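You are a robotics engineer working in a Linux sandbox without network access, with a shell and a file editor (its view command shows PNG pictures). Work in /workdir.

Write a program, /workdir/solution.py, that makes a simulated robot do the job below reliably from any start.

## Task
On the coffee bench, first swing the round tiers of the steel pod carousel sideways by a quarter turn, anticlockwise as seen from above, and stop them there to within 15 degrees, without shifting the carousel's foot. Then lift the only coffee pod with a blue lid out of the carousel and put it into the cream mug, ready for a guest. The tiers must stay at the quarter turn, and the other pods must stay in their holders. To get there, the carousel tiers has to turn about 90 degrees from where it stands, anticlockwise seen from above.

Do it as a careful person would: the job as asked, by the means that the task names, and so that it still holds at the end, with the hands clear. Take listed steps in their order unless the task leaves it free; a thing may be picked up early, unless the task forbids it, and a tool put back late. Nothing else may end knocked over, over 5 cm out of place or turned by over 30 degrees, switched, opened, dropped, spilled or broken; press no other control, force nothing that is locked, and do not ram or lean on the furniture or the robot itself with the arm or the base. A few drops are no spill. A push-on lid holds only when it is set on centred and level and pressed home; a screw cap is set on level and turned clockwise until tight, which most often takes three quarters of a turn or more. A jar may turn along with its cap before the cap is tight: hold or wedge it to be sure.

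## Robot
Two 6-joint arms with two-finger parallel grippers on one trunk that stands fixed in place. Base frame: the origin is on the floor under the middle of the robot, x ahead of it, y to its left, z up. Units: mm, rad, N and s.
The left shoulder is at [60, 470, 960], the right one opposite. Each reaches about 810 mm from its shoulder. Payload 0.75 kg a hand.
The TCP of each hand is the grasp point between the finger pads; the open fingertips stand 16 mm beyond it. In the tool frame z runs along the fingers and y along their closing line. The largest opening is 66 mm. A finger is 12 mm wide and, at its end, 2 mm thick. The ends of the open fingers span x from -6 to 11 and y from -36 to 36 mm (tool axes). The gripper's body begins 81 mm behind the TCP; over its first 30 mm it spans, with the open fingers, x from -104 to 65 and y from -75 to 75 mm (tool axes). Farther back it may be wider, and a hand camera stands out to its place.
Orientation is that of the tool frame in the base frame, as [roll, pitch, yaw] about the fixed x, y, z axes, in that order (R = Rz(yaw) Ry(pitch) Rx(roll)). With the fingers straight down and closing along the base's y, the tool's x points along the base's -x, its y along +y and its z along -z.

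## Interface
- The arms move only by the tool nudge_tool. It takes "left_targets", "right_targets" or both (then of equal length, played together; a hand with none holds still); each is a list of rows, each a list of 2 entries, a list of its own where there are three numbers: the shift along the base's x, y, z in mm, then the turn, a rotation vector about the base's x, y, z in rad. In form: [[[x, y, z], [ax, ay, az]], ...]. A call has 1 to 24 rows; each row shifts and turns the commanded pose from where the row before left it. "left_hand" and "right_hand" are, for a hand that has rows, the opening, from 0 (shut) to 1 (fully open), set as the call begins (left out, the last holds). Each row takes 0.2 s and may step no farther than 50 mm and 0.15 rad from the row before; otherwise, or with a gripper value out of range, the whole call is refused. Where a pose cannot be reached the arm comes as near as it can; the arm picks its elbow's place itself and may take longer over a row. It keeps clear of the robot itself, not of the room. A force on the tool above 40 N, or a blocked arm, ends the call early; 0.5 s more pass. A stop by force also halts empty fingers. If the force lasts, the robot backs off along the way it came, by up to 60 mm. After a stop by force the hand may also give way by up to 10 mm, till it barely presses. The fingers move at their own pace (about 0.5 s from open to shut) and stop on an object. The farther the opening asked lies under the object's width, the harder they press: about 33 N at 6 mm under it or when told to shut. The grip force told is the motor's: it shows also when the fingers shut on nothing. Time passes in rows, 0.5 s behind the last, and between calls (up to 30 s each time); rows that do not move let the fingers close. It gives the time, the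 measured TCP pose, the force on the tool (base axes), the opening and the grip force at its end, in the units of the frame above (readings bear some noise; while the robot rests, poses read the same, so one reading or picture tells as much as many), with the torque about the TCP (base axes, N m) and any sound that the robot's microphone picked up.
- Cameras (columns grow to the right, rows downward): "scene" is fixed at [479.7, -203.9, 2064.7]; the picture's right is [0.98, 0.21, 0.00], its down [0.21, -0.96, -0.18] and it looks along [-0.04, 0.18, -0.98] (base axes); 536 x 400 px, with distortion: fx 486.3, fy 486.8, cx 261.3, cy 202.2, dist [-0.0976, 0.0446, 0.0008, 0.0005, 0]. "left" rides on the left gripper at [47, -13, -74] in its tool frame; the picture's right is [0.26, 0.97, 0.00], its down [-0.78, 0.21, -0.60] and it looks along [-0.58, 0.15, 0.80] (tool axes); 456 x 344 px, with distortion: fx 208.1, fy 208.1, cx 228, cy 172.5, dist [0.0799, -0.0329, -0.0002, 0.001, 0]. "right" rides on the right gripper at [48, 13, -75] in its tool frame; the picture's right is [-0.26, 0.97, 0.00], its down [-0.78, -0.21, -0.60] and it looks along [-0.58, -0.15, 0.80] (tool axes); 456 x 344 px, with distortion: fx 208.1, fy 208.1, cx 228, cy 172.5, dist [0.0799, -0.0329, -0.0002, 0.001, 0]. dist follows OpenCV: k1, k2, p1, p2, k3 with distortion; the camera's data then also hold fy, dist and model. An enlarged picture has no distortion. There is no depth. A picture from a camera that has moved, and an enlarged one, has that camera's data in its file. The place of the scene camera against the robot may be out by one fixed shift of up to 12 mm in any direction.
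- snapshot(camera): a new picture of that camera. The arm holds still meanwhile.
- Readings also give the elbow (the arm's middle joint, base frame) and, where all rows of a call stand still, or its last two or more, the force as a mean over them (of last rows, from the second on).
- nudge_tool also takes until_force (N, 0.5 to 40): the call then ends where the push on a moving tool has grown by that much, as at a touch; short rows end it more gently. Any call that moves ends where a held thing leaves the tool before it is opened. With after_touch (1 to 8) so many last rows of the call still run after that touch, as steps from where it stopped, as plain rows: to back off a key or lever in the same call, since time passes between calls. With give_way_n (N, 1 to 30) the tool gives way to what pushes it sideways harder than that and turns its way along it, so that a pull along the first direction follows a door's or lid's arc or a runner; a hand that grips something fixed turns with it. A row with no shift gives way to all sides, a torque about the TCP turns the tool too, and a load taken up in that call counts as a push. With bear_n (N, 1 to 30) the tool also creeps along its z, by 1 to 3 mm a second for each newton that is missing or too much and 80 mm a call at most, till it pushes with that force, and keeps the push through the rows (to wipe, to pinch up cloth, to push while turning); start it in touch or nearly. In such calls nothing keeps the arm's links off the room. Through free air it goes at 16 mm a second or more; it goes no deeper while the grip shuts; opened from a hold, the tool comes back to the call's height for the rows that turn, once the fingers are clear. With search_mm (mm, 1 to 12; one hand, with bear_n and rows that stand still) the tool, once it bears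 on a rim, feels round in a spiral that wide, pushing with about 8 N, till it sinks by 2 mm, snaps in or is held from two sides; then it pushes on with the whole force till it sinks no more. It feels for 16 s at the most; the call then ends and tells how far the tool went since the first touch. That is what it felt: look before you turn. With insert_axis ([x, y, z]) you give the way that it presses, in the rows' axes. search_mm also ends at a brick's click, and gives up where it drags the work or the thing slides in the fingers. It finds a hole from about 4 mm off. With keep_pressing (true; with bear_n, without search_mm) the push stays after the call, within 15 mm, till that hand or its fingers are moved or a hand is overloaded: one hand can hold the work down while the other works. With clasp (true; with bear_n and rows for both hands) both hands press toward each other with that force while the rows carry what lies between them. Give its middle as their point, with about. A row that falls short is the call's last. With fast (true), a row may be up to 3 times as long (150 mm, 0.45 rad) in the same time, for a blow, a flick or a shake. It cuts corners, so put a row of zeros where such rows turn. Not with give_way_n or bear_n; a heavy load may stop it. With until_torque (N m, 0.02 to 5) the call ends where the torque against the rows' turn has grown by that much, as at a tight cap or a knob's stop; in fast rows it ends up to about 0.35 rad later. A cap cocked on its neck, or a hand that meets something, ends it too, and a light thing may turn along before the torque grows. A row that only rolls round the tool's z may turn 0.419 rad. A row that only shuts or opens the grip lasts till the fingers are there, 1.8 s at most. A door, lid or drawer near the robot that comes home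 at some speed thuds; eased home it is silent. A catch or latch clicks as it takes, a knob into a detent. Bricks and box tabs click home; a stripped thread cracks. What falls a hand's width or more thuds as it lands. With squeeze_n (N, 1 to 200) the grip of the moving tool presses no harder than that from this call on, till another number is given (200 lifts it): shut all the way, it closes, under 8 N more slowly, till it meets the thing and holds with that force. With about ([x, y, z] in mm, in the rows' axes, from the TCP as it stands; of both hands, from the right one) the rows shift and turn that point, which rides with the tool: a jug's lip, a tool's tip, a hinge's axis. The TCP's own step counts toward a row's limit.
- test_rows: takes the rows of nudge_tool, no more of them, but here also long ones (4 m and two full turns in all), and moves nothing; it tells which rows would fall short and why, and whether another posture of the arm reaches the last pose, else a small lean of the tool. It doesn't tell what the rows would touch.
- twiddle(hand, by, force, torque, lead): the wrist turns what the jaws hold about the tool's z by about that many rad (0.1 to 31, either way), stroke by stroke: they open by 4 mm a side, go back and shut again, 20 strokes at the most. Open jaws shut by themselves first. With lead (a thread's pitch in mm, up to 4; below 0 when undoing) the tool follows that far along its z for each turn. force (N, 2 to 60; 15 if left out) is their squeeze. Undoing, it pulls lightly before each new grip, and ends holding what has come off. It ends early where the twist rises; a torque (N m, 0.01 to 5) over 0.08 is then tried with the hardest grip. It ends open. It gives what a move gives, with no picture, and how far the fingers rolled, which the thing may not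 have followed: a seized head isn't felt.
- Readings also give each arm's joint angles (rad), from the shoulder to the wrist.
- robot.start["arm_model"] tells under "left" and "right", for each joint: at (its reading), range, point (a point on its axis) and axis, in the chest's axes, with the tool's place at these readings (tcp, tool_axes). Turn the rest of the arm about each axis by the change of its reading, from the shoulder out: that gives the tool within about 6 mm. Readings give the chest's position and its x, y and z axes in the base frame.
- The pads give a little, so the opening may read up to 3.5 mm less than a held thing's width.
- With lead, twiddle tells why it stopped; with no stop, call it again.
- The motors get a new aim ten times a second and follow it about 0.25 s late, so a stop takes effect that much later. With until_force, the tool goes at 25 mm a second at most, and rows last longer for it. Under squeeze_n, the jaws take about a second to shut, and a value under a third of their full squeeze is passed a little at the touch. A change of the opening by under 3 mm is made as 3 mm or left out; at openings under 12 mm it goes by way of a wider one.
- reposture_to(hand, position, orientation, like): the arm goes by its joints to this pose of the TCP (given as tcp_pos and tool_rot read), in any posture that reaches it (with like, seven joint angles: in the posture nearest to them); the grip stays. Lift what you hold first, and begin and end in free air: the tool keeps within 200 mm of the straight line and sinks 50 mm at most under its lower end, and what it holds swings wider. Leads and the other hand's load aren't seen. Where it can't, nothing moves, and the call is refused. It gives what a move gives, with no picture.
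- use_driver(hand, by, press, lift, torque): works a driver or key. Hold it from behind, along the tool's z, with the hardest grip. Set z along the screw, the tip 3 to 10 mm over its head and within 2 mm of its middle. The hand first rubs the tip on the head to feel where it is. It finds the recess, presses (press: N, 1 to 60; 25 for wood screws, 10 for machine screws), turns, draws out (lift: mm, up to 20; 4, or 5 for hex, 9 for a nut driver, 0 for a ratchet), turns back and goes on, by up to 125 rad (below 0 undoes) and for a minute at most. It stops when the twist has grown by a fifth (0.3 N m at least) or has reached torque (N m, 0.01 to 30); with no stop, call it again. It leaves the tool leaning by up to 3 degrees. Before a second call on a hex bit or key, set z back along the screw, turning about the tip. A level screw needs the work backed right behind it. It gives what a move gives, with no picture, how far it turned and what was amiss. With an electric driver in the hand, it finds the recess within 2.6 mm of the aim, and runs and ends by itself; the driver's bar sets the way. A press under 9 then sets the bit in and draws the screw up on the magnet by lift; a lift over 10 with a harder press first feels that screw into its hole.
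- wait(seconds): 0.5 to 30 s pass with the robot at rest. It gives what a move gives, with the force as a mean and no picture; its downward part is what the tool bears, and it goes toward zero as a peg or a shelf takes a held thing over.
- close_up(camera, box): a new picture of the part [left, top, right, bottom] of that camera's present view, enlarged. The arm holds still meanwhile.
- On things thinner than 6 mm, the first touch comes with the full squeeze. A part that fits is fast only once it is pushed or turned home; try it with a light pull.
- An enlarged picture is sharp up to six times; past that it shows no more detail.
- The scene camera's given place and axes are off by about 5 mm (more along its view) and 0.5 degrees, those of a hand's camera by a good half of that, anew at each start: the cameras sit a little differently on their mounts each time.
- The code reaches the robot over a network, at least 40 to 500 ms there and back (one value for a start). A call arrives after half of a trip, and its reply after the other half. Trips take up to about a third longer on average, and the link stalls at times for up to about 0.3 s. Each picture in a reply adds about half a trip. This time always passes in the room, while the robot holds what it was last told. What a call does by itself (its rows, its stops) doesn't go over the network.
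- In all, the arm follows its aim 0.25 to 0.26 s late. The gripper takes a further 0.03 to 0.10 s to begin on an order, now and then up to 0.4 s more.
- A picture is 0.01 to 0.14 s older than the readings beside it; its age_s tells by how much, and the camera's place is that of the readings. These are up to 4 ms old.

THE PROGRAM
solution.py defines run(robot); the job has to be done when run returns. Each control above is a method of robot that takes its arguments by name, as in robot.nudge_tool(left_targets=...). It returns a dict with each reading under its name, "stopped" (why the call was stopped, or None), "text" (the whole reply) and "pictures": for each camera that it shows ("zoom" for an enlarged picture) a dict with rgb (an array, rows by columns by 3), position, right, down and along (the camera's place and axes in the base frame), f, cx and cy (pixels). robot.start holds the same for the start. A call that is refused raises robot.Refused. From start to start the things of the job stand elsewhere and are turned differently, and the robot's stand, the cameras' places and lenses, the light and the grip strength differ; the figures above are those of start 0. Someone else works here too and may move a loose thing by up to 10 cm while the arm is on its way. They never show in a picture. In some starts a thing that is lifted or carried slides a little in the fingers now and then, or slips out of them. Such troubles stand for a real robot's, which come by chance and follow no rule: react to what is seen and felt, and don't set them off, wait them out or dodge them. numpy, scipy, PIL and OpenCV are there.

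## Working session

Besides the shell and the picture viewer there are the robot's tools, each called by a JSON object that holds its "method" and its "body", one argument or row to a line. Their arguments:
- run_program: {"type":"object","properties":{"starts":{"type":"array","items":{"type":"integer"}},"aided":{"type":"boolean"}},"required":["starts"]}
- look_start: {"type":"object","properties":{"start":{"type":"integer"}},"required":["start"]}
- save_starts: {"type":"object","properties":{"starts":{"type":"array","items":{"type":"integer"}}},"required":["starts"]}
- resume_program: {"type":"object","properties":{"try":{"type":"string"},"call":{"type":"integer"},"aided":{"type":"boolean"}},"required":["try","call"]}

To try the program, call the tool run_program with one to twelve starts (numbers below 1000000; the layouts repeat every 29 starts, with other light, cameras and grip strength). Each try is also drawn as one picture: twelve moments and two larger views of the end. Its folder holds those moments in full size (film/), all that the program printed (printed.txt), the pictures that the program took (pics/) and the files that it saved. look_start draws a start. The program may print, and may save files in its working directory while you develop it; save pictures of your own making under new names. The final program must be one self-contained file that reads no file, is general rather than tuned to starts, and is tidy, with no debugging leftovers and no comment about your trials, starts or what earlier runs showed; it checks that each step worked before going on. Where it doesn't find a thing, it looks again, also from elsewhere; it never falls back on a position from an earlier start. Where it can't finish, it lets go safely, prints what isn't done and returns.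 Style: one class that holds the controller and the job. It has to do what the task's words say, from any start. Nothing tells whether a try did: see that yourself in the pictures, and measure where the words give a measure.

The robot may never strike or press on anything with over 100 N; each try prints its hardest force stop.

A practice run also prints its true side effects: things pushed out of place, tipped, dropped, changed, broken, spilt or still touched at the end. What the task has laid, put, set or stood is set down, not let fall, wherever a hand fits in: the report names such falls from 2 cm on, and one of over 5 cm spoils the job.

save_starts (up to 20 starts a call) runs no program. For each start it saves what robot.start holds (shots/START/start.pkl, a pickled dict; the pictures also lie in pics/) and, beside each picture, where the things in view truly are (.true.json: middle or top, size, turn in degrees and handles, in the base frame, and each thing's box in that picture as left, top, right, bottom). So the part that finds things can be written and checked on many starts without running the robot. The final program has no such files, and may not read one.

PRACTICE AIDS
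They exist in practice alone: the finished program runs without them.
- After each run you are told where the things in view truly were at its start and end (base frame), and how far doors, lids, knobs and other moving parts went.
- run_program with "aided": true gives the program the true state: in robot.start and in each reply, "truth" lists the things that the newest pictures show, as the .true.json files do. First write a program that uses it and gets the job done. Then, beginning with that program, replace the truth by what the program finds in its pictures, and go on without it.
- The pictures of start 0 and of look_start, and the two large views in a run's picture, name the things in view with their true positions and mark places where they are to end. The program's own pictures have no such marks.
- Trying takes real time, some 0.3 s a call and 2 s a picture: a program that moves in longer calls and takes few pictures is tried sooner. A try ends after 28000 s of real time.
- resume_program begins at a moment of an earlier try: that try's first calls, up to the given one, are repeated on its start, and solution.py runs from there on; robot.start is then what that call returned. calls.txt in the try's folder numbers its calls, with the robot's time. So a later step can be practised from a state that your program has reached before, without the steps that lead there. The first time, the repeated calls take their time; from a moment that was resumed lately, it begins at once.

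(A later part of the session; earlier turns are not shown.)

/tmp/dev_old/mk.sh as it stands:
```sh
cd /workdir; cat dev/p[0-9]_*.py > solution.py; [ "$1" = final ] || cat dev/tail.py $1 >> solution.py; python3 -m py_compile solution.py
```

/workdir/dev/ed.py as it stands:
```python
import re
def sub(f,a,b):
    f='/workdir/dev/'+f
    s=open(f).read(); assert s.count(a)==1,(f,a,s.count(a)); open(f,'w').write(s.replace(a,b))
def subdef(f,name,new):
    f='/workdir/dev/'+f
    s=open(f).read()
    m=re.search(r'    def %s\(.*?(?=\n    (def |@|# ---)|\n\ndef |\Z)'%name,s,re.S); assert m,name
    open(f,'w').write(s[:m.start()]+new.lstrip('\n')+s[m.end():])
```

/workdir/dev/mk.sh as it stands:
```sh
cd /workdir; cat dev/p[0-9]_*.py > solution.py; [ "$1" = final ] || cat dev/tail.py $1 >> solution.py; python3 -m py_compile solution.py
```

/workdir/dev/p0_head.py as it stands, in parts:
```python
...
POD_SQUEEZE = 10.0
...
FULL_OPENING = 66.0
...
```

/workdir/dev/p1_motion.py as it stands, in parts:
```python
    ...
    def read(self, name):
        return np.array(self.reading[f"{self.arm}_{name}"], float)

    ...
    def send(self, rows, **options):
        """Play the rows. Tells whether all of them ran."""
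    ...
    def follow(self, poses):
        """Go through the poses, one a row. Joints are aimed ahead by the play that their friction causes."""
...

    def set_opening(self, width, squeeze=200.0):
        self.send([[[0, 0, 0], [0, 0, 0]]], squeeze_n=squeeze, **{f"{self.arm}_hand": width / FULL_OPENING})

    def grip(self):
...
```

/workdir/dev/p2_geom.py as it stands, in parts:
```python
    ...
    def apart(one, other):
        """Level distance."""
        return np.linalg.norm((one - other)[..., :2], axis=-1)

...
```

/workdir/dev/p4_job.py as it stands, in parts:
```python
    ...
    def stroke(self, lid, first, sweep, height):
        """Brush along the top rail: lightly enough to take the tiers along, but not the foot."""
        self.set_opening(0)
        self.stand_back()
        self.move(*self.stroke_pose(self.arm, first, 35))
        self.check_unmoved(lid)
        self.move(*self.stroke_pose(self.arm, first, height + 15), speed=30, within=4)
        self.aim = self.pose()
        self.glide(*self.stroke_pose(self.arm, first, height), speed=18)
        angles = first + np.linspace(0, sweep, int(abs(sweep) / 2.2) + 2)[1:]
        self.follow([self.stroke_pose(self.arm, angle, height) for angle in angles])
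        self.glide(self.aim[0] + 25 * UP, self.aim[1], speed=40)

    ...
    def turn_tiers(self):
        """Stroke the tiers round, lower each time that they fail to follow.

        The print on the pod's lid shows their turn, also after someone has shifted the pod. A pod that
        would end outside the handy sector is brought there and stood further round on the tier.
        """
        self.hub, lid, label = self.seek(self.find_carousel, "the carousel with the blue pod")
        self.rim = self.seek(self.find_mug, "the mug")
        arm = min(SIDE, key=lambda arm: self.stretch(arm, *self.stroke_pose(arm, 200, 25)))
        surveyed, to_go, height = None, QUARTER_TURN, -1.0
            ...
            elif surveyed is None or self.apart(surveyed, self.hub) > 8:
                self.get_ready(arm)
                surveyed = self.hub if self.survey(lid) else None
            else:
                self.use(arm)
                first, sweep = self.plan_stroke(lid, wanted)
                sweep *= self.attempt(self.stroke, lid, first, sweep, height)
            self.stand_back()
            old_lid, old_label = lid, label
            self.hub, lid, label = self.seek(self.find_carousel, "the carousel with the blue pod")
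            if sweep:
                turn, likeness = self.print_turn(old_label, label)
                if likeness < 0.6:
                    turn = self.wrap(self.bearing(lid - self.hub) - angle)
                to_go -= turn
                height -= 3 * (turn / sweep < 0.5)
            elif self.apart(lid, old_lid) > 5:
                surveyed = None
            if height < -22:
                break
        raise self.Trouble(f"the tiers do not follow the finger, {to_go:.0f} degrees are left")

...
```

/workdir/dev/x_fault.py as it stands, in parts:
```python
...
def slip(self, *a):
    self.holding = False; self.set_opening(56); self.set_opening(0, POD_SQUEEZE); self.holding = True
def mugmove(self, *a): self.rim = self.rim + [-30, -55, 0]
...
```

{"method": "run_program", "body": {
  "starts": [58,30,34,31,94],
  "aided": true
}}

```text
start 58: the program ran to its end; ended at 325 s after 228 calls; force stops 0; side effects: none; picture: runs/020_start58/film.png
truly, at the start (base frame, mm): carousel tiers middle [620.0, 15.0, 1019.0], turned to 0.0 degrees (shut 0.0, open 360.0); coffee pod middle [650.0, 61.0, 1109.0], turned -30.0 degrees; mug middle [490.0, -137.0, 977.0], turned 178.0 degrees; small cup button middle [513.0, 260.0, 1158.0], slid to -0.0 (shut 0.0, open 3.0); toaster cancel button middle [510.0, -565.0, 968.0], slid to -0.0 (shut 0.0, open 2.0); brass weight middle [500.0, -390.0, 955.0], turned -90.0 degrees; toaster browning dial middle [507.0, -625.0, 968.0], turned to 100.0 degrees (shut 0.0, open 250.0); sugar packet dish middle [550.0, 385.0, 960.0], turned -90.0 degrees; sugar packet middle [550.0, 385.0, 948.0], turned -82.0 degrees; toaster lever middle [615.0, -595.0, 1053.0], slid to -0.0 (shut 0.0, open 76.0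); brewer lid middle [569.0, 215.0, 1205.0], turned to -0.0 degrees (shut 0.0, open 80.0); toaster middle [632.0, -595.0, 1025.0], turned -90.0 degrees; painted glass bowl middle [670.0, -340.0, 993.0], turned -90.0 degrees
truly, at the end (base frame, mm): carousel tiers middle [620.0, 15.0, 1019.0], turned to 45.2 degrees (shut 0.0, open 360.0); coffee pod middle [503.0, -137.0, 959.0], turned 27.0 degrees; mug middle [490.0, -137.0, 977.0], turned 178.0 degrees; large cup button middle [513.0, 170.0, 1158.0], slid to -0.0 (shut 0.0, open 3.0); coffee pod middle [567.0, 1.0, 977.0], turned -165.0 degrees; coffee pod middle [606.0, -38.0, 977.0], turned -105.0 degrees; syrup pump middle [654.0, -115.0, 1276.0], slid to -0.0 (shut 0.0, open 20.0); brewer lid middle [569.0, 215.0, 1205.0], turned to -0.0 degrees (shut 0.0, open 80.0); small cup button middle [513.0, 260.0, 1158.0], slid to -0.0 (shut 0.0, open 3.0); syrup bottle middle [670.0, -115.0, 1077.0], turned -90.0 degrees; pod carousel middle [620.0, 15.0, 1037.0], turned -90.0 degrees; coffee pod middle [634.0, 68.0, 977.0], turned 75.0 degrees; coffee pod middle [659.0, -24.0, 977.0], turned -45.0 degrees; coffee pod middle [673.0, 29.0, 977.0], turned 15.0 degrees; pod coffee brewer middle [640.0, 215.0, 1076.0], turned -90.0 degrees; sugar packet dish middle [550.0, 385.0, 960.0], turned -90.0 degrees
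truly, parts that move: carousel tiers turns from 0 (shut) to 360 (open) degrees: 0 at the start, 0 to 76.9 on the way, 45.2 at the end; small cup button slides from 0 (shut) to 3 (open) mm: -0 at the start, -0 to -0 on the way, -0 at the end; toaster cancel button slides from 0 (shut) to 2 (open) mm: -0 at the start, -0 to -0 on the way, -0 at the end; toaster browning dial turns from 0 (shut) to 250 (open) degrees: 100 at the start, 100 to 100 on the way, 100 at the end; toaster lever slides from 0 (shut) to 76 (open) mm: -0 at the start, -0 to -0 on the way, -0 at the end; brewer lid turns from 0 (shut) to 80 (open) degrees: -0 at the start, -0 to -0 on the way, -0 at the end; large cup button slides from 0 (shut) to 3 (open) mm: -0 at the start, -0 to -0 on the way, -0 at the end; syrup pump slides from 0 (shut) to 20 (open) mm: -0 at the start, -0 to -0 on the way, -0 at the end

start 30: the program ran to its end; ended at 167 s after 117 calls; force stops 0; side effects: none; picture: runs/020_start30/film.png
truly, at the start (base frame, mm): carousel tiers middle [570.0, 115.0, 1019.0], turned to 0.0 degrees (shut 0.0, open 360.0); coffee pod middle [600.0, 161.0, 1109.0], turned -30.0 degrees; mug middle [435.0, -20.0, 977.0], turned -171.0 degrees; large cup button middle [463.0, 270.0, 1158.0], slid to -0.0 (shut 0.0, open 3.0); small cup button middle [463.0, 360.0, 1158.0], slid to -0.0 (shut 0.0, open 3.0); toaster cancel button middle [460.0, -465.0, 968.0], slid to -0.0 (shut 0.0, open 2.0); toaster browning dial middle [457.0, -525.0, 968.0], turned to 100.0 degrees (shut 0.0, open 250.0); brewer lid middle [519.0, 315.0, 1205.0], turned to -0.0 degrees (shut 0.0, open 80.0); toaster lever middle [565.0, -495.0, 1053.0], slid to -0.0 (shut 0.0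, open 76.0); brass weight middle [450.0, -290.0, 955.0], turned -90.0 degrees; toaster middle [582.0, -495.0, 1025.0], turned -90.0 degrees; coffee pod middle [522.0, 142.0, 977.0], turned 150.0 degrees; coffee pod middle [522.0, 87.0, 977.0], turned -150.0 degrees; pod coffee brewer middle [590.0, 315.0, 1076.0], turned -90.0 degrees; syrup pump middle [604.0, -15.0, 1276.0], slid to -0.0 (shut 0.0, open 20.0); coffee pod middle [570.0, 60.0, 977.0], turned -90.0 degrees
truly, at the end (base frame, mm): carousel tiers middle [570.0, 115.0, 1019.0], turned to 82.0 degrees (shut 0.0, open 360.0); coffee pod middle [446.0, -15.0, 959.0], turned 27.0 degrees; mug middle [435.0, -20.0, 977.0], turned -171.0 degrees; toaster cancel button middle [460.0, -465.0, 968.0], slid to -0.0 (shut 0.0, open 2.0); small cup button middle [463.0, 360.0, 1158.0], slid to -0.0 (shut 0.0, open 3.0); toaster browning dial middle [457.0, -525.0, 968.0], turned to 100.0 degrees (shut 0.0, open 250.0); brewer lid middle [519.0, 315.0, 1205.0], turned to -0.0 degrees (shut 0.0, open 80.0); toaster lever middle [565.0, -495.0, 1053.0], slid to -0.0 (shut 0.0, open 76.0); coffee pod middle [536.0, 72.0, 977.0], turned -128.0 degrees; coffee pod middle [549.0, 166.0, 977.0], turned 112.0 degrees; brass weight middle [450.0, -290.0, 955.0], turned -90.0 degrees; toaster middle [582.0, -495.0, 1025.0], turned -90.0 degrees; pod carousel middle [570.0, 115.0, 1037.0], turned -90.0 degrees; coffee pod middle [591.0, 64.0, 977.0], turned -68.0 degrees; coffee pod middle [604.0, 158.0, 977.0], turned 52.0 degrees; syrup pump middle [604.0, -15.0, 1276.0], slid to -0.0 (shut 0.0, open 20.0)
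truly, parts that move: carousel tiers turns from 0 (shut) to 360 (open) degrees: 0 at the start, 0 to 87.6 on the way, 82 at the end; large cup button slides from 0 (shut) to 3 (open) mm: -0 at the start, -0 to -0 on the way, -0 at the end; small cup button slides from 0 (shut) to 3 (open) mm: -0 at the start, -0 to -0 on the way, -0 at the end; toaster cancel button slides from 0 (shut) to 2 (open) mm: -0 at the start, -0 to -0 on the way, -0 at the end; toaster browning dial turns from 0 (shut) to 250 (open) degrees: 100 at the start, 100 to 100 on the way, 100 at the end; brewer lid turns from 0 (shut) to 80 (open) degrees: -0 at the start, -0 to -0 on the way, -0 at the end; toaster lever slides from 0 (shut) to 76 (open) mm: -0 at the start, -0 to -0 on the way, -0 at the end; syrup pump slides from 0 (shut) to 20 (open) mm: -0 at the start, -0 to -0 on the way, -0 at the end

start 34: the program ran to its end; ended at 102 s after 94 calls; force stops 0; side effects: none; picture: runs/020_start34/film.png
truly, at the start (base frame, mm): carousel tiers middle [520.0, 115.0, 1019.0], turned to 0.0 degrees (shut 0.0, open 360.0); coffee pod middle [550.0, 161.0, 1109.0], turned -30.0 degrees; mug middle [388.0, -115.0, 977.0], turned -100.0 degrees; large cup button middle [413.0, 270.0, 1158.0], slid to -0.0 (shut 0.0, open 3.0); brewer lid middle [469.0, 315.0, 1205.0], turned to -0.0 degrees (shut 0.0, open 80.0); toaster cancel button middle [410.0, -465.0, 968.0], slid to -0.0 (shut 0.0, open 2.0); toaster browning dial middle [407.0, -525.0, 968.0], turned to 100.0 degrees (shut 0.0, open 250.0); toaster lever middle [515.0, -495.0, 1053.0], slid to -0.0 (shut 0.0, open 76.0); toaster middle [532.0, -495.0, 1025.0], turned -90.0 degrees; brass weight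 middle [400.0, -290.0, 955.0], turned -90.0 degrees; coffee pod middle [472.0, 142.0, 977.0], turned 150.0 degrees; coffee pod middle [472.0, 87.0, 977.0], turned -150.0 degrees; pod coffee brewer middle [540.0, 315.0, 1076.0], turned -90.0 degrees; syrup pump middle [554.0, -15.0, 1276.0], slid to -0.0 (shut 0.0, open 20.0); coffee pod middle [520.0, 60.0, 977.0], turned -90.0 degrees; pod carousel middle [520.0, 115.0, 1037.0], turned -90.0 degrees
truly, at the end (base frame, mm): carousel tiers middle [520.0, 115.0, 1019.0], turned to 90.5 degrees (shut 0.0, open 360.0); coffee pod middle [476.0, 265.0, 973.0], turned 180.0 degrees; mug middle [388.0, -115.0, 977.0], turned -100.0 degrees; large cup button middle [413.0, 270.0, 1158.0], slid to -0.0 (shut 0.0, open 3.0); brewer lid middle [469.0, 315.0, 1205.0], turned to -0.0 degrees (shut 0.0, open 80.0); sugar packet dish middle [450.0, 485.0, 960.0], turned -90.0 degrees; syrup pump middle [554.0, -15.0, 1276.0], slid to -0.0 (shut 0.0, open 20.0); pod coffee brewer middle [540.0, 315.0, 1076.0], turned -90.0 degrees; brass weight middle [400.0, -290.0, 955.0], turned -90.0 degrees; dark roast pouch middle [630.0, 485.0, 1065.0], turned -80.0 degrees; brewer water tank middle [631.0, 315.0, 1132.0], turned -90.0 degrees; painted glass bowl middle [570.0, -240.0, 993.0], turned -90.0 degrees; syrup bottle middle [570.0, -15.0, 1077.0], turned -90.0 degrees; toaster cancel button middle [410.0, -465.0, 968.0], slid to -0.0 (shut 0.0, open 2.0); coffee pod middle [492.0, 162.0, 977.0], turned 120.0 degrees
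truly, parts that move: carousel tiers turns from 0 (shut) to 360 (open) degrees: 0 at the start, 0 to 90.5 on the way, 90.5 at the end; large cup button slides from 0 (shut) to 3 (open) mm: -0 at the start, -0 to -0 on the way, -0 at the end; brewer lid turns from 0 (shut) to 80 (open) degrees: -0 at the start, -0 to -0 on the way, -0 at the end; toaster cancel button slides from 0 (shut) to 2 (open) mm: -0 at the start, -0 to -0 on the way, -0 at the end; toaster browning dial turns from 0 (shut) to 250 (open) degrees: 100 at the start, 100 to 100 on the way, 100 at the end; toaster lever slides from 0 (shut) to 76 (open) mm: -0 at the start, -0 to -0 on the way, -0 at the end; syrup pump slides from 0 (shut) to 20 (open) mm: -0 at the start, -0 to -0 on the way, -0 at the end
Backing off: the pod slipped out of the fingers
Not done: the blue pod into the mug (the blue pod is not to be seen)

start 31: the program ran to its end; ended at 164 s after 123 calls; force stops 0; side effects: pod on the floor; picture: runs/020_start31/film.png
truly, at the start (base frame, mm): carousel tiers middle [570.0, 65.0, 1019.0], turned to 0.0 degrees (shut 0.0, open 360.0); coffee pod middle [600.0, 111.0, 1109.0], turned -30.0 degrees; mug middle [464.0, -101.0, 977.0], turned -163.0 degrees; toaster cancel button middle [460.0, -515.0, 968.0], slid to -0.0 (shut 0.0, open 2.0); toaster browning dial middle [457.0, -575.0, 968.0], turned to 100.0 degrees (shut 0.0, open 250.0); sugar packet dish middle [500.0, 435.0, 960.0], turned -90.0 degrees; brass weight middle [450.0, -340.0, 955.0], turned -90.0 degrees; sugar packet middle [500.0, 435.0, 948.0], turned -82.0 degrees; toaster lever middle [565.0, -545.0, 1053.0], slid to -0.0 (shut 0.0, open 76.0); brewer lid middle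 [519.0, 265.0, 1205.0], turned to -0.0 degrees (shut 0.0, open 80.0); toaster middle [582.0, -545.0, 1025.0], turned -90.0 degrees; pod coffee brewer middle [590.0, 265.0, 1076.0], turned -90.0 degrees; dark roast pouch middle [680.0, 435.0, 1065.0], turned -80.0 degrees; painted glass bowl middle [620.0, -290.0, 993.0], turned -90.0 degrees; brewer water tank middle [681.0, 265.0, 1132.0], turned -90.0 degrees
truly, at the end (base frame, mm): carousel tiers middle [570.0, 65.0, 1019.0], turned to 86.6 degrees (shut 0.0, open 360.0); coffee pod middle [332.0, -157.0, 21.0], turned 136.0 degrees; mug middle [464.0, -101.0, 977.0], turned -163.0 degrees; small cup button middle [463.0, 310.0, 1158.0], slid to -0.0 (shut 0.0, open 3.0); large cup button middle [463.0, 220.0, 1158.0], slid to -0.0 (shut 0.0, open 3.0); sugar packet dish middle [500.0, 435.0, 960.0], turned -90.0 degrees; brewer lid middle [519.0, 265.0, 1205.0], turned to -0.0 degrees (shut 0.0, open 80.0); sugar packet middle [500.0, 435.0, 948.0], turned -82.0 degrees; syrup pump middle [604.0, -65.0, 1276.0], slid to -0.0 (shut 0.0, open 20.0); brass weight middle [450.0, -340.0, 955.0], turned -90.0 degrees; pod coffee brewer middle [590.0, 265.0, 1076.0], turned -90.0 degrees
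truly, parts that move: carousel tiers turns from 0 (shut) to 360 (open) degrees: 0 at the start, 0 to 86.6 on the way, 86.6 at the end; toaster cancel button slides from 0 (shut) to 2 (open) mm: -0 at the start, -0 to -0 on the way, -0 at the end; toaster browning dial turns from 0 (shut) to 250 (open) degrees: 100 at the start, 100 to 100 on the way, 100 at the end; toaster lever slides from 0 (shut) to 76 (open) mm: -0 at the start, -0 to -0 on the way, -0 at the end; brewer lid turns from 0 (shut) to 80 (open) degrees: -0 at the start, -0 to -0 on the way, -0 at the end; syrup pump slides from 0 (shut) to 20 (open) mm: -0 at the start, -0 to -0 on the way, -0 at the end; large cup button slides from 0 (shut) to 3 (open) mm: -0 at the start, -0 to -0 on the way, -0 at the end; small cup button slides from 0 (shut) to 3 (open) mm: -0 at the start, -0 to -0 on the way, -0 at the end
Backing off: the hand camera does not make out the mug
Backing off: the pod slipped out of the fingers
Not done: the blue pod into the mug (the blue pod is not to be seen)

start 94: the program ran to its end; ended at 157 s after 108 calls; force stops 0; side effects: none; picture: runs/020_start94/film.png
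truly, at the start (base frame, mm): carousel tiers middle [620.0, 65.0, 1019.0], turned to 0.0 degrees (shut 0.0, open 360.0); coffee pod middle [650.0, 111.0, 1109.0], turned -30.0 degrees; mug middle [491.0, -103.0, 977.0], turned -162.0 degrees; small cup button middle [513.0, 310.0, 1158.0], slid to -0.0 (shut 0.0, open 3.0); toaster cancel button middle [510.0, -515.0, 968.0], slid to -0.0 (shut 0.0, open 2.0); toaster browning dial middle [507.0, -575.0, 968.0], turned to 100.0 degrees (shut 0.0, open 250.0); brass weight middle [500.0, -340.0, 955.0], turned -90.0 degrees; sugar packet dish middle [550.0, 435.0, 960.0], turned -90.0 degrees; sugar packet middle [550.0, 435.0, 948.0], turned -82.0 degrees; toaster lever middle [615.0, -545.0, 1053.0], slid to -0.0 (shut 0.0, open 76.0); brewer lid middle [569.0, 265.0, 1205.0], turned to -0.0 degrees (shut 0.0, open 80.0); toaster middle [632.0, -545.0, 1025.0], turned -90.0 degrees; pod coffee brewer middle [640.0, 265.0, 1076.0], turned -90.0 degrees; painted glass bowl middle [670.0, -290.0, 993.0], turned -90.0 degrees; dark roast pouch middle [730.0, 435.0, 1065.0], turned -80.0 degrees
truly, at the end (base frame, mm): carousel tiers middle [620.0, 65.0, 1019.0], turned to 89.0 degrees (shut 0.0, open 360.0); coffee pod middle [508.0, -95.0, 959.0], turned 10.0 degrees; mug middle [491.0, -103.0, 977.0], turned -162.0 degrees; small cup button middle [513.0, 310.0, 1158.0], slid to -0.0 (shut 0.0, open 3.0); brewer lid middle [569.0, 265.0, 1205.0], turned to -0.0 degrees (shut 0.0, open 80.0); toaster cancel button middle [510.0, -515.0, 968.0], slid to -0.0 (shut 0.0, open 2.0); toaster browning dial middle [507.0, -575.0, 968.0], turned to 100.0 degrees (shut 0.0, open 250.0); coffee pod middle [593.0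, 113.0, 977.0], turned 119.0 degrees; coffee pod middle [592.0, 18.0, 977.0], turned -121.0 degrees; brass weight middle [500.0, -340.0, 955.0], turned -90.0 degrees; syrup pump middle [654.0, -65.0, 1276.0], slid to -0.0 (shut 0.0, open 20.0); toaster lever middle [615.0, -545.0, 1053.0], slid to -0.0 (shut 0.0, open 76.0); coffee pod middle [648.0, 112.0, 977.0], turned 59.0 degrees; pod carousel middle [620.0, 65.0, 1037.0], turned -90.0 degrees; coffee pod middle [647.0, 17.0, 977.0], turned -61.0 degrees; pod coffee brewer middle [640.0, 265.0, 1076.0], turned -90.0 degrees
truly, parts that move: carousel tiers turns from 0 (shut) to 360 (open) degrees: 0 at the start, 0 to 89 on the way, 89 at the end; small cup button slides from 0 (shut) to 3 (open) mm: -0 at the start, -0 to -0 on the way, -0 at the end; toaster cancel button slides from 0 (shut) to 2 (open) mm: -0 at the start, -0 to -0 on the way, -0 at the end; toaster browning dial turns from 0 (shut) to 250 (open) degrees: 100 at the start, 100 to 100 on the way, 100 at the end; toaster lever slides from 0 (shut) to 76 (open) mm: -0 at the start, -0 to -0 on the way, -0 at the end; brewer lid turns from 0 (shut) to 80 (open) degrees: -0 at the start, -0 to -0 on the way, -0 at the end; large cup button slides from 0 (shut) to 3 (open) mm: -0 at the start, -0 to -0 on the way, -0 at the end; syrup pump slides from 0 (shut) to 20 (open) mm: -0 at the start, -0 to -0 on the way, -0 at the end
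Backing off: the pod slipped out of the fingers
```

```bash
cd /workdir; grep -A14 "FAULT grip" runs/020_start34/log.txt | cut -c1-150; echo; grep -A16 "FAULT carry" runs/020_start31/log.txt | cut -c1-150; echo; grep -A200 "FAULT serve" runs/020_start30/log.txt | grep -E "STEP|tiers" | cut -c1-100 | head -30
```

```text
STEP FAULT grip
  #54 t66 l 1 [474.8 156.1 1122.2] e [1.1 1.4 -3.4] h6/t50/r0 s518 F5 w46.4/9 
      TRUE carousel tiers ([520.0, 115.0, 1019.0], 90.3)
      TRUE coffee pod ([473.0, 146.0, 1109.0], 0)
      TRUE carousel tiers ([520.0, 115.0, 1019.0], 90.2)
      TRUE coffee pod ([474.0, 146.0, 1109.0], 0)
STEP FAULT approach
  #56 t69 l 6 [474.5 153.8 1165.3] e [0.8 -0.9 1.7] h6/t50/r0 s517 F23 w46.4/9 
      TRUE coffee pod ([473.0, 145.0, 1151.0], 1)
  #57 t69 l 1 [474.0 152.8 1165.7] e [0.3 -1.9 2.1] h6/t50/r0 s542 F15 w56.3/0 
      TRUE carousel tiers ([520.0, 115.0, 1019.0], 90.5)
      TRUE coffee pod ([493.0, 222.0, 1076.0], 166)
  #58 t73 l 1 [474.1 152.1 1165.1] e [0.4 -2.6 1.5] h6/t50/r0 s542 F8 w0.0/0  heard: thud
      TRUE coffee pod ([476.0, 265.0, 973.0], 84)
  #59 t75 l 5 [425.6 148.5 1161.1] e [1.6 -1.0 -2.5] h6/t50/r-0 s543 F22 w0.0/0 

STEP FAULT carry_to_front
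  #84 t125 l 4 [441.7 37.8 1166.7] e [-1.3 2.9 5.0] h-7/t62/r0 s552 F9 w46.4/9 
      TRUE coffee pod ([443.0, 35.0, 1151.0], 1)
  #85 t126 l 1 [441.1 36.2 1166.9] e [-1.9 1.3 5.2] h-7/t62/r0 s552 F5 w55.4/0  heard: thud
      TRUE coffee pod ([323.0, 38.0, 859.0], 122)
  #86 t130 l 1 [440.6 36.5 1170.5] e [-2.4 1.6 8.8] h-7/t62/r0 s552 F4 w0.0/6  heard: thud
      TRUE coffee pod ([332.0, -157.0, 21.0], 79)
STEP deliver 62 [-4.9 -3.3 1.2]
  #87 t132 l 7 [407.0 -34.9 1120.7] e [-0.9 2.0 -6.0] h-36/t62/r-0 s553 F5 w0.0/6 
STEP back_off
  #88 t134 l 5 [407.0 -36.4 1158.8] e [0.0 -1.5 -1.9] h-36/t61/r-0 s520 F23 w0.0/7 
  #89 t135 l 5 [337.2 90.8 1180.0] e [2.5 -2.1 8.0] h-20/t60/r0 s541 F16 w0.0/7 
#91 find_mug -> [486.2 -87.0 1025.0] 0.53
#92 find_label -> None
#92 find_label -> None
#93 find_pod -> None
STEP use None

STEP FAULT serve_pod
STEP use left
STEP pick [522.2 147.0 1131.0] 50
STEP FAULT grip
      TRUE carousel tiers ([570.0, 115.0, 1019.0], 87.5)
      TRUE carousel tiers ([570.0, 115.0, 1019.0], 86.6)
STEP release
      TRUE carousel tiers ([570.0, 115.0, 1019.0], 86.3)
STEP use left
STEP FAULT gauge_mug
STEP gauge_mug 50
STEP pick [538.6 133.5 1131.0] 50
      TRUE carousel tiers ([570.0, 115.0, 1019.0], 86.2)
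      TRUE carousel tiers ([570.0, 115.0, 1019.0], 82.0)
STEP deliver 50 [-6.2 -12.1 7.7]
STEP release
```

```bash
cd /workdir && cat > /tmp/e6.py <<'EOF'
import sys;sys.path.insert(0,'dev')
from ed import *
sub('p0_head.py' if 'def set_opening' in open('dev/p0_head.py').read() else 'p1_motion.py','''    def set_opening(self, width, squeeze=200.0):
        self.send([[[0, 0, 0], [0, 0, 0]]], squeeze_n=squeeze, **{f"{self.arm}_hand": width / FULL_OPENING})
''','''    def set_opening(self, width, **options):
        self.send([[[0, 0, 0], [0, 0, 0]]], **{f"{self.arm}_hand": width / FULL_OPENING}, **options)
''')
sub('p1_motion.py','self.set_opening(0, POD_SQUEEZE)','self.set_opening(0, squeeze_n=POD_SQUEEZE)')
sub('p4_job.py','self.set_opening(0)','self.set_opening(0, squeeze_n=200)')
sub('x_fault.py','self.set_opening(0, POD_SQUEEZE)','self.set_opening(0, squeeze_n=POD_SQUEEZE)')
EOF
python3 /tmp/e6.py && sh dev/mk.sh dev/x_fault.py && echo ok
```

```text
ok
```

{"method": "run_program", "body": {
  "starts": [34,31,120],
  "aided": true
}}

```text
start 34: the program ran to its end; ended at 100 s after 93 calls; force stops 0; side effects: pod on the floor; picture: runs/021_start34/film.png
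truly, at the start (base frame, mm): carousel tiers middle [520.0, 115.0, 1019.0], turned to 0.0 degrees (shut 0.0, open 360.0); coffee pod middle [550.0, 161.0, 1109.0], turned -30.0 degrees; mug middle [388.0, -115.0, 977.0], turned -100.0 degrees; large cup button middle [413.0, 270.0, 1158.0], slid to -0.0 (shut 0.0, open 3.0); brewer lid middle [469.0, 315.0, 1205.0], turned to -0.0 degrees (shut 0.0, open 80.0); toaster cancel button middle [410.0, -465.0, 968.0], slid to -0.0 (shut 0.0, open 2.0); toaster browning dial middle [407.0, -525.0, 968.0], turned to 100.0 degrees (shut 0.0, open 250.0); toaster lever middle [515.0, -495.0, 1053.0], slid to -0.0 (shut 0.0, open 76.0); toaster middle [532.0, -495.0, 1025.0], turned -90.0 degrees; brass weight middle [400.0, -290.0, 955.0], turned -90.0 degrees; coffee pod middle [472.0, 142.0, 977.0], turned 150.0 degrees; coffee pod middle [472.0, 87.0, 977.0], turned -150.0 degrees; pod coffee brewer middle [540.0, 315.0, 1076.0], turned -90.0 degrees; syrup pump middle [554.0, -15.0, 1276.0], slid to -0.0 (shut 0.0, open 20.0); coffee pod middle [520.0, 60.0, 977.0], turned -90.0 degrees; pod carousel middle [520.0, 115.0, 1037.0], turned -90.0 degrees
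truly, at the end (base frame, mm): carousel tiers middle [520.0, 115.0, 1019.0], turned to 90.5 degrees (shut 0.0, open 360.0); coffee pod middle [406.0, 339.0, 21.0], turned 99.0 degrees; mug middle [388.0, -115.0, 977.0], turned -100.0 degrees; large cup button middle [413.0, 270.0, 1158.0], slid to -0.0 (shut 0.0, open 3.0); brewer lid middle [469.0, 315.0, 1205.0], turned to -0.0 degrees (shut 0.0, open 80.0); sugar packet dish middle [450.0, 485.0, 960.0], turned -90.0 degrees; syrup pump middle [554.0, -15.0, 1276.0], slid to -0.0 (shut 0.0, open 20.0); pod coffee brewer middle [540.0, 315.0, 1076.0], turned -90.0 degrees; brass weight middle [400.0, -290.0, 955.0], turned -90.0 degrees; dark roast pouch middle [630.0, 485.0, 1065.0], turned -80.0 degrees; brewer water tank middle [631.0, 315.0, 1133.0], turned -90.0 degrees; painted glass bowl middle [570.0, -240.0, 993.0], turned -90.0 degrees; syrup bottle middle [570.0, -15.0, 1077.0], turned -90.0 degrees; toaster cancel button middle [410.0, -465.0, 968.0], slid to -0.0 (shut 0.0, open 2.0); coffee pod middle [492.0, 162.0, 977.0], turned 120.0 degrees
truly, parts that move: carousel tiers turns from 0 (shut) to 360 (open) degrees: 0 at the start, 0 to 90.5 on the way, 90.5 at the end; large cup button slides from 0 (shut) to 3 (open) mm: -0 at the start, -0 to -0 on the way, -0 at the end; brewer lid turns from 0 (shut) to 80 (open) degrees: -0 at the start, -0 to -0 on the way, -0 at the end; toaster cancel button slides from 0 (shut) to 2 (open) mm: -0 at the start, -0 to -0 on the way, -0 at the end; toaster browning dial turns from 0 (shut) to 250 (open) degrees: 100 at the start, 100 to 100 on the way, 100 at the end; toaster lever slides from 0 (shut) to 76 (open) mm: -0 at the start, -0 to -0 on the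 way, -0 at the end; syrup pump slides from 0 (shut) to 20 (open) mm: -0 at the start, -0 to -0 on the way, -0 at the end
Backing off: the pod slipped out of the fingers
Not done: the blue pod into the mug (the blue pod is not to be seen)

start 31: the program ran to its end; ended at 427 s after 363 calls; force stops 0; side effects: none; picture: runs/021_start31/film.png
truly, at the start (base frame, mm): carousel tiers middle [570.0, 65.0, 1019.0], turned to 0.0 degrees (shut 0.0, open 360.0); coffee pod middle [600.0, 111.0, 1109.0], turned -30.0 degrees; mug middle [464.0, -101.0, 977.0], turned -163.0 degrees; toaster cancel button middle [460.0, -515.0, 968.0], slid to -0.0 (shut 0.0, open 2.0); toaster browning dial middle [457.0, -575.0, 968.0], turned to 100.0 degrees (shut 0.0, open 250.0); sugar packet dish middle [500.0, 435.0, 960.0], turned -90.0 degrees; brass weight middle [450.0, -340.0, 955.0], turned -90.0 degrees; sugar packet middle [500.0, 435.0, 948.0], turned -82.0 degrees; toaster lever middle [565.0, -545.0, 1053.0], slid to -0.0 (shut 0.0, open 76.0); brewer lid middle [519.0, 265.0, 1205.0], turned to -0.0 degrees (shut 0.0, open 80.0); toaster middle [582.0, -545.0, 1025.0], turned -90.0 degrees; pod coffee brewer middle [590.0, 265.0, 1076.0], turned -90.0 degrees; dark roast pouch middle [680.0, 435.0, 1065.0], turned -80.0 degrees; painted glass bowl middle [620.0, -290.0, 993.0], turned -90.0 degrees; brewer water tank middle [681.0, 265.0, 1132.0], turned -90.0 degrees
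truly, at the end (base frame, mm): carousel tiers middle [570.0, 65.0, 1019.0], turned to 89.7 degrees (shut 0.0, open 360.0); coffee pod middle [416.0, 2.0, 951.0], turned 28.0 degrees; mug middle [464.0, -101.0, 977.0], turned -163.0 degrees; small cup button middle [463.0, 310.0, 1158.0], slid to -0.0 (shut 0.0, open 3.0); sugar packet dish middle [500.0, 435.0, 960.0], turned -90.0 degrees; brewer lid middle [519.0, 265.0, 1205.0], turned to -0.0 degrees (shut 0.0, open 80.0); sugar packet middle [500.0, 435.0, 948.0], turned -82.0 degrees; syrup pump middle [604.0, -65.0, 1276.0], slid to -0.0 (shut 0.0, open 20.0); brass weight middle [450.0, -340.0, 955.0], turned -90.0 degrees; pod coffee brewer middle [590.0, 265.0, 1076.0], turned -90.0 degrees
truly, parts that move: carousel tiers turns from 0 (shut) to 360 (open) degrees: 0 at the start, 0 to 89.8 on the way, 89.7 at the end; toaster cancel button slides from 0 (shut) to 2 (open) mm: -0 at the start, -0 to -0 on the way, -0 at the end; toaster browning dial turns from 0 (shut) to 250 (open) degrees: 100 at the start, 100 to 100 on the way, 100 at the end; toaster lever slides from 0 (shut) to 76 (open) mm: -0 at the start, -0 to -0 on the way, -0 at the end; brewer lid turns from 0 (shut) to 80 (open) degrees: -0 at the start, -0 to -0 on the way, -0 at the end; syrup pump slides from 0 (shut) to 20 (open) mm: -0 at the start, -0 to -0 on the way, -0 at the end; large cup button slides from 0 (shut) to 3 (open) mm: -0 at the start, -0 to -0 on the way, -0 at the end; small cup button slides from 0 (shut) to 3 (open) mm: -0 at the start, -0 to -0 on the way, -0 at the end
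Backing off: the hand camera does not make out the mug
Backing off: the pod slipped out of the fingers
Backing off: the hand camera does not make out the pod
Backing off: the hand camera does not make out the pod
Backing off: the hand camera does not make out the pod
Backing off: the hand camera does not make out the pod
Backing off: the hand camera does not make out the pod
Not done: the blue pod into the mug (every attempt failed)

start 120: the program ran to its end; ended at 108 s after 94 calls; force stops 0; side effects: none; picture: runs/021_start120/film.png
truly, at the start (base frame, mm): carousel tiers middle [520.0, 115.0, 1019.0], turned to 0.0 degrees (shut 0.0, open 360.0); coffee pod middle [550.0, 161.0, 1109.0], turned -30.0 degrees; mug middle [393.0, -119.0, 977.0], turned -106.0 degrees; toaster cancel button middle [410.0, -465.0, 968.0], slid to -0.0 (shut 0.0, open 2.0); toaster browning dial middle [407.0, -525.0, 968.0], turned to 100.0 degrees (shut 0.0, open 250.0); brewer lid middle [469.0, 315.0, 1205.0], turned to -0.0 degrees (shut 0.0, open 80.0); toaster lever middle [515.0, -495.0, 1053.0], slid to -0.0 (shut 0.0, open 76.0); sugar packet dish middle [450.0, 485.0, 960.0], turned -90.0 degrees; sugar packet middle [450.0, 485.0, 948.0], turned -82.0 degrees; toaster middle [532.0, -495.0, 1025.0], turned -90.0 degrees; brass weight middle [400.0, -290.0, 955.0], turned -90.0 degrees; pod coffee brewer middle [540.0, 315.0, 1076.0], turned -90.0 degrees; dark roast pouch middle [630.0, 485.0, 1065.0], turned -80.0 degrees; brewer water tank middle [631.0, 315.0, 1132.0], turned -90.0 degrees; painted glass bowl middle [570.0, -240.0, 993.0], turned -90.0 degrees; coffee pod middle [472.0, 142.0, 977.0], turned 150.0 degrees
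truly, at the end (base frame, mm): carousel tiers middle [520.0, 115.0, 1019.0], turned to 89.4 degrees (shut 0.0, open 360.0); coffee pod middle [430.0, 170.0, 951.0], turned 0.0 degrees; mug middle [393.0, -119.0, 977.0], turned -106.0 degrees; small cup button middle [413.0, 360.0, 1158.0], slid to -0.0 (shut 0.0, open 3.0); brewer lid middle [469.0, 315.0, 1205.0], turned to -0.0 degrees (shut 0.0, open 80.0); sugar packet dish middle [450.0, 485.0, 960.0], turned -90.0 degrees; sugar packet middle [450.0, 485.0, 948.0], turned -82.0 degrees; syrup pump middle [554.0, -15.0, 1276.0], slid to -0.0 (shut 0.0, open 20.0); brass weight middle [400.0, -290.0, 955.0], turned -90.0 degrees; pod coffee brewer middle [540.0, 315.0, 1076.0], turned -90.0 degrees; dark roast pouch middle [630.0, 485.0, 1065.0], turned -80.0 degrees; brewer water tank middle [631.0, 315.0, 1132.0], turned -90.0 degrees; painted glass bowl middle [570.0, -240.0, 993.0], turned -90.0 degrees; syrup bottle middle [570.0, -15.0, 1077.0], turned -90.0 degrees; toaster cancel button middle [410.0, -465.0, 968.0], slid to -0.0 (shut 0.0, open 2.0); coffee pod middle [493.0, 163.0, 977.0], turned 119.0 degrees
truly, parts that move: carousel tiers turns from 0 (shut) to 360 (open) degrees: 0 at the start, 0 to 89.5 on the way, 89.4 at the end; toaster cancel button slides from 0 (shut) to 2 (open) mm: -0 at the start, -0 to -0 on the way, -0 at the end; toaster browning dial turns from 0 (shut) to 250 (open) degrees: 100 at the start, 100 to 100 on the way, 100 at the end; brewer lid turns from 0 (shut) to 80 (open) degrees: -0 at the start, -0 to -0 on the way, -0 at the end; toaster lever slides from 0 (shut) to 76 (open) mm: -0 at the start, -0 to -0 on the way, -0 at the end; large cup button slides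 from 0 (shut) to 3 (open) mm: -0 at the start, -0 to -0 on the way, -0 at the end; syrup pump slides from 0 (shut) to 20 (open) mm: -0 at the start, -0 to -0 on the way, -0 at the end; small cup button slides from 0 (shut) to 3 (open) mm: -0 at the start, -0 to -0 on the way, -0 at the end
Backing off: the pod slipped out of the fingers
Not done: the blue pod into the mug (the blue pod is not to be seen)
```

```bash
cd /workdir && for s in 34 120; do grep -A9 "FAULT approach" runs/021_start$s/log.txt | cut -c1-150; done; echo; grep -A7 "FAULT carry" runs/021_start31/log.txt | cut -c1-150
```

```text
STEP FAULT approach
  #55 t67 l 5 [474.7 154.4 1162.1] e [0.333 -0.694 -0.766] h6/t50/r0 s518 F22 w46.7/10 
      TRUE coffee pod ([473.0, 146.0, 1147.0], 1)
  #56 t68 l 1 [474.5 153.9 1162.2] e [0.1 -1.2 -0.7] h6/t50/r0 s541 F11 w55.7/0  heard: thud
      TRUE carousel tiers ([520.0, 115.0, 1019.0], 90.5)
      TRUE coffee pod ([325.0, 273.0, 952.0], 113)
  #57 t72 l 1 [474.0 153.3 1162.4] e [-0.4 -1.8 -0.5] h6/t50/r0 s541 F3 w0.0/0  heard: thud, thud
      TRUE coffee pod ([406.0, 339.0, 21.0], 79)
  #58 t74 l 5 [425.3 147.8 1159.5] e [0.7 -2.1 -3.4] h6/t50/r0 s542 F21 w0.0/0 
STEP back_off
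STEP FAULT approach
  #56 t73 l 6 [473.0 151.9 1162.6] e [1.1 0.1 0.9] h6/t50/r0 s518 F25 w46.4/9 
      TRUE carousel tiers ([520.0, 115.0, 1019.0], 89.2)
      TRUE coffee pod ([475.0, 146.0, 1150.0], 0)
  #57 t74 l 1 [473.1 151.8 1162.8] e [1.2 0.0 1.1] h6/t50/r0 s543 F11 w56.3/0  heard: thud
      TRUE carousel tiers ([520.0, 115.0, 1019.0], 89.1)
      TRUE coffee pod ([403.0, 162.0, 967.0], 126)
  #58 t78 l 1 [473.4 151.6 1163.0] e [1.5 -0.2 1.3] h6/t50/r0 s544 F12 w0.0/0 
      TRUE carousel tiers ([520.0, 115.0, 1019.0], 89.4)
      TRUE coffee pod ([430.0, 170.0, 951.0], 79)

STEP FAULT carry_to_front
  #84 t122 l 4 [441.9 37.7 1162.0] e [-1.3 2.6 -0.1] h-7/t62/r0 s555 F16 w47.2/9 
      TRUE coffee pod ([442.0, 35.0, 1144.0], 0)
  #85 t122 l 1 [441.7 35.9 1162.0] e [-1.5 0.8 -0.1] h-7/t62/r0 s551 F26 w56.2/0  heard: thud
      TRUE coffee pod ([417.0, 5.0, 955.0], 66)
  #86 t126 l 1 [440.2 36.6 1162.7] e [-3.0 1.5 0.6] h-7/t62/r0 s551 F9 w0.0/0 
      TRUE coffee pod ([416.0, 2.0, 951.0], 79)
STEP deliver 62 [-5.4 -3.9 1.7]
```

```bash
cd /workdir && cat > /tmp/e7.py <<'EOF'
import sys;sys.path.insert(0,'dev')
from ed import *
f='p4_job.py'
sub(f,'old_lid, old_label = lid, label','old_hub, old_lid, old_label = self.hub, lid, label')
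sub(f,'''                height -= 3 * (turn / sweep < 0.5)
''','''                if self.apart(self.hub, old_hub) > 4:
                    height += 3
                elif turn / sweep < 0.5:
                    height -= 3
''')
sub(f,'"""Stroke the tiers round, lower each time that they fail to follow.','"""Stroke the tiers round: more firmly when they fail to follow, more lightly when the foot gives.')
EOF
python3 /tmp/e7.py && sh dev/mk.sh && rm -f runs/00*/*.pkl runs/01[0-1]*/*.pkl; df -h /workdir | tail -1; python3 -c "
import random;random.seed(5)
print([29*random.randrange(300,34000)+k for k in list(range(20))+[0,13,19,7]])"
```

```text
/dev/vda        252G  4.2G   77G   6% /
[494160, 690085, 63802, 893638, 482013, 107247, 306797, 223858, 715293, 900169, 477321, 732348, 202490, 482573, 33625, 420602, 784408, 539881, 354746, 748857, 312011, 145419, 272445, 854115]
```

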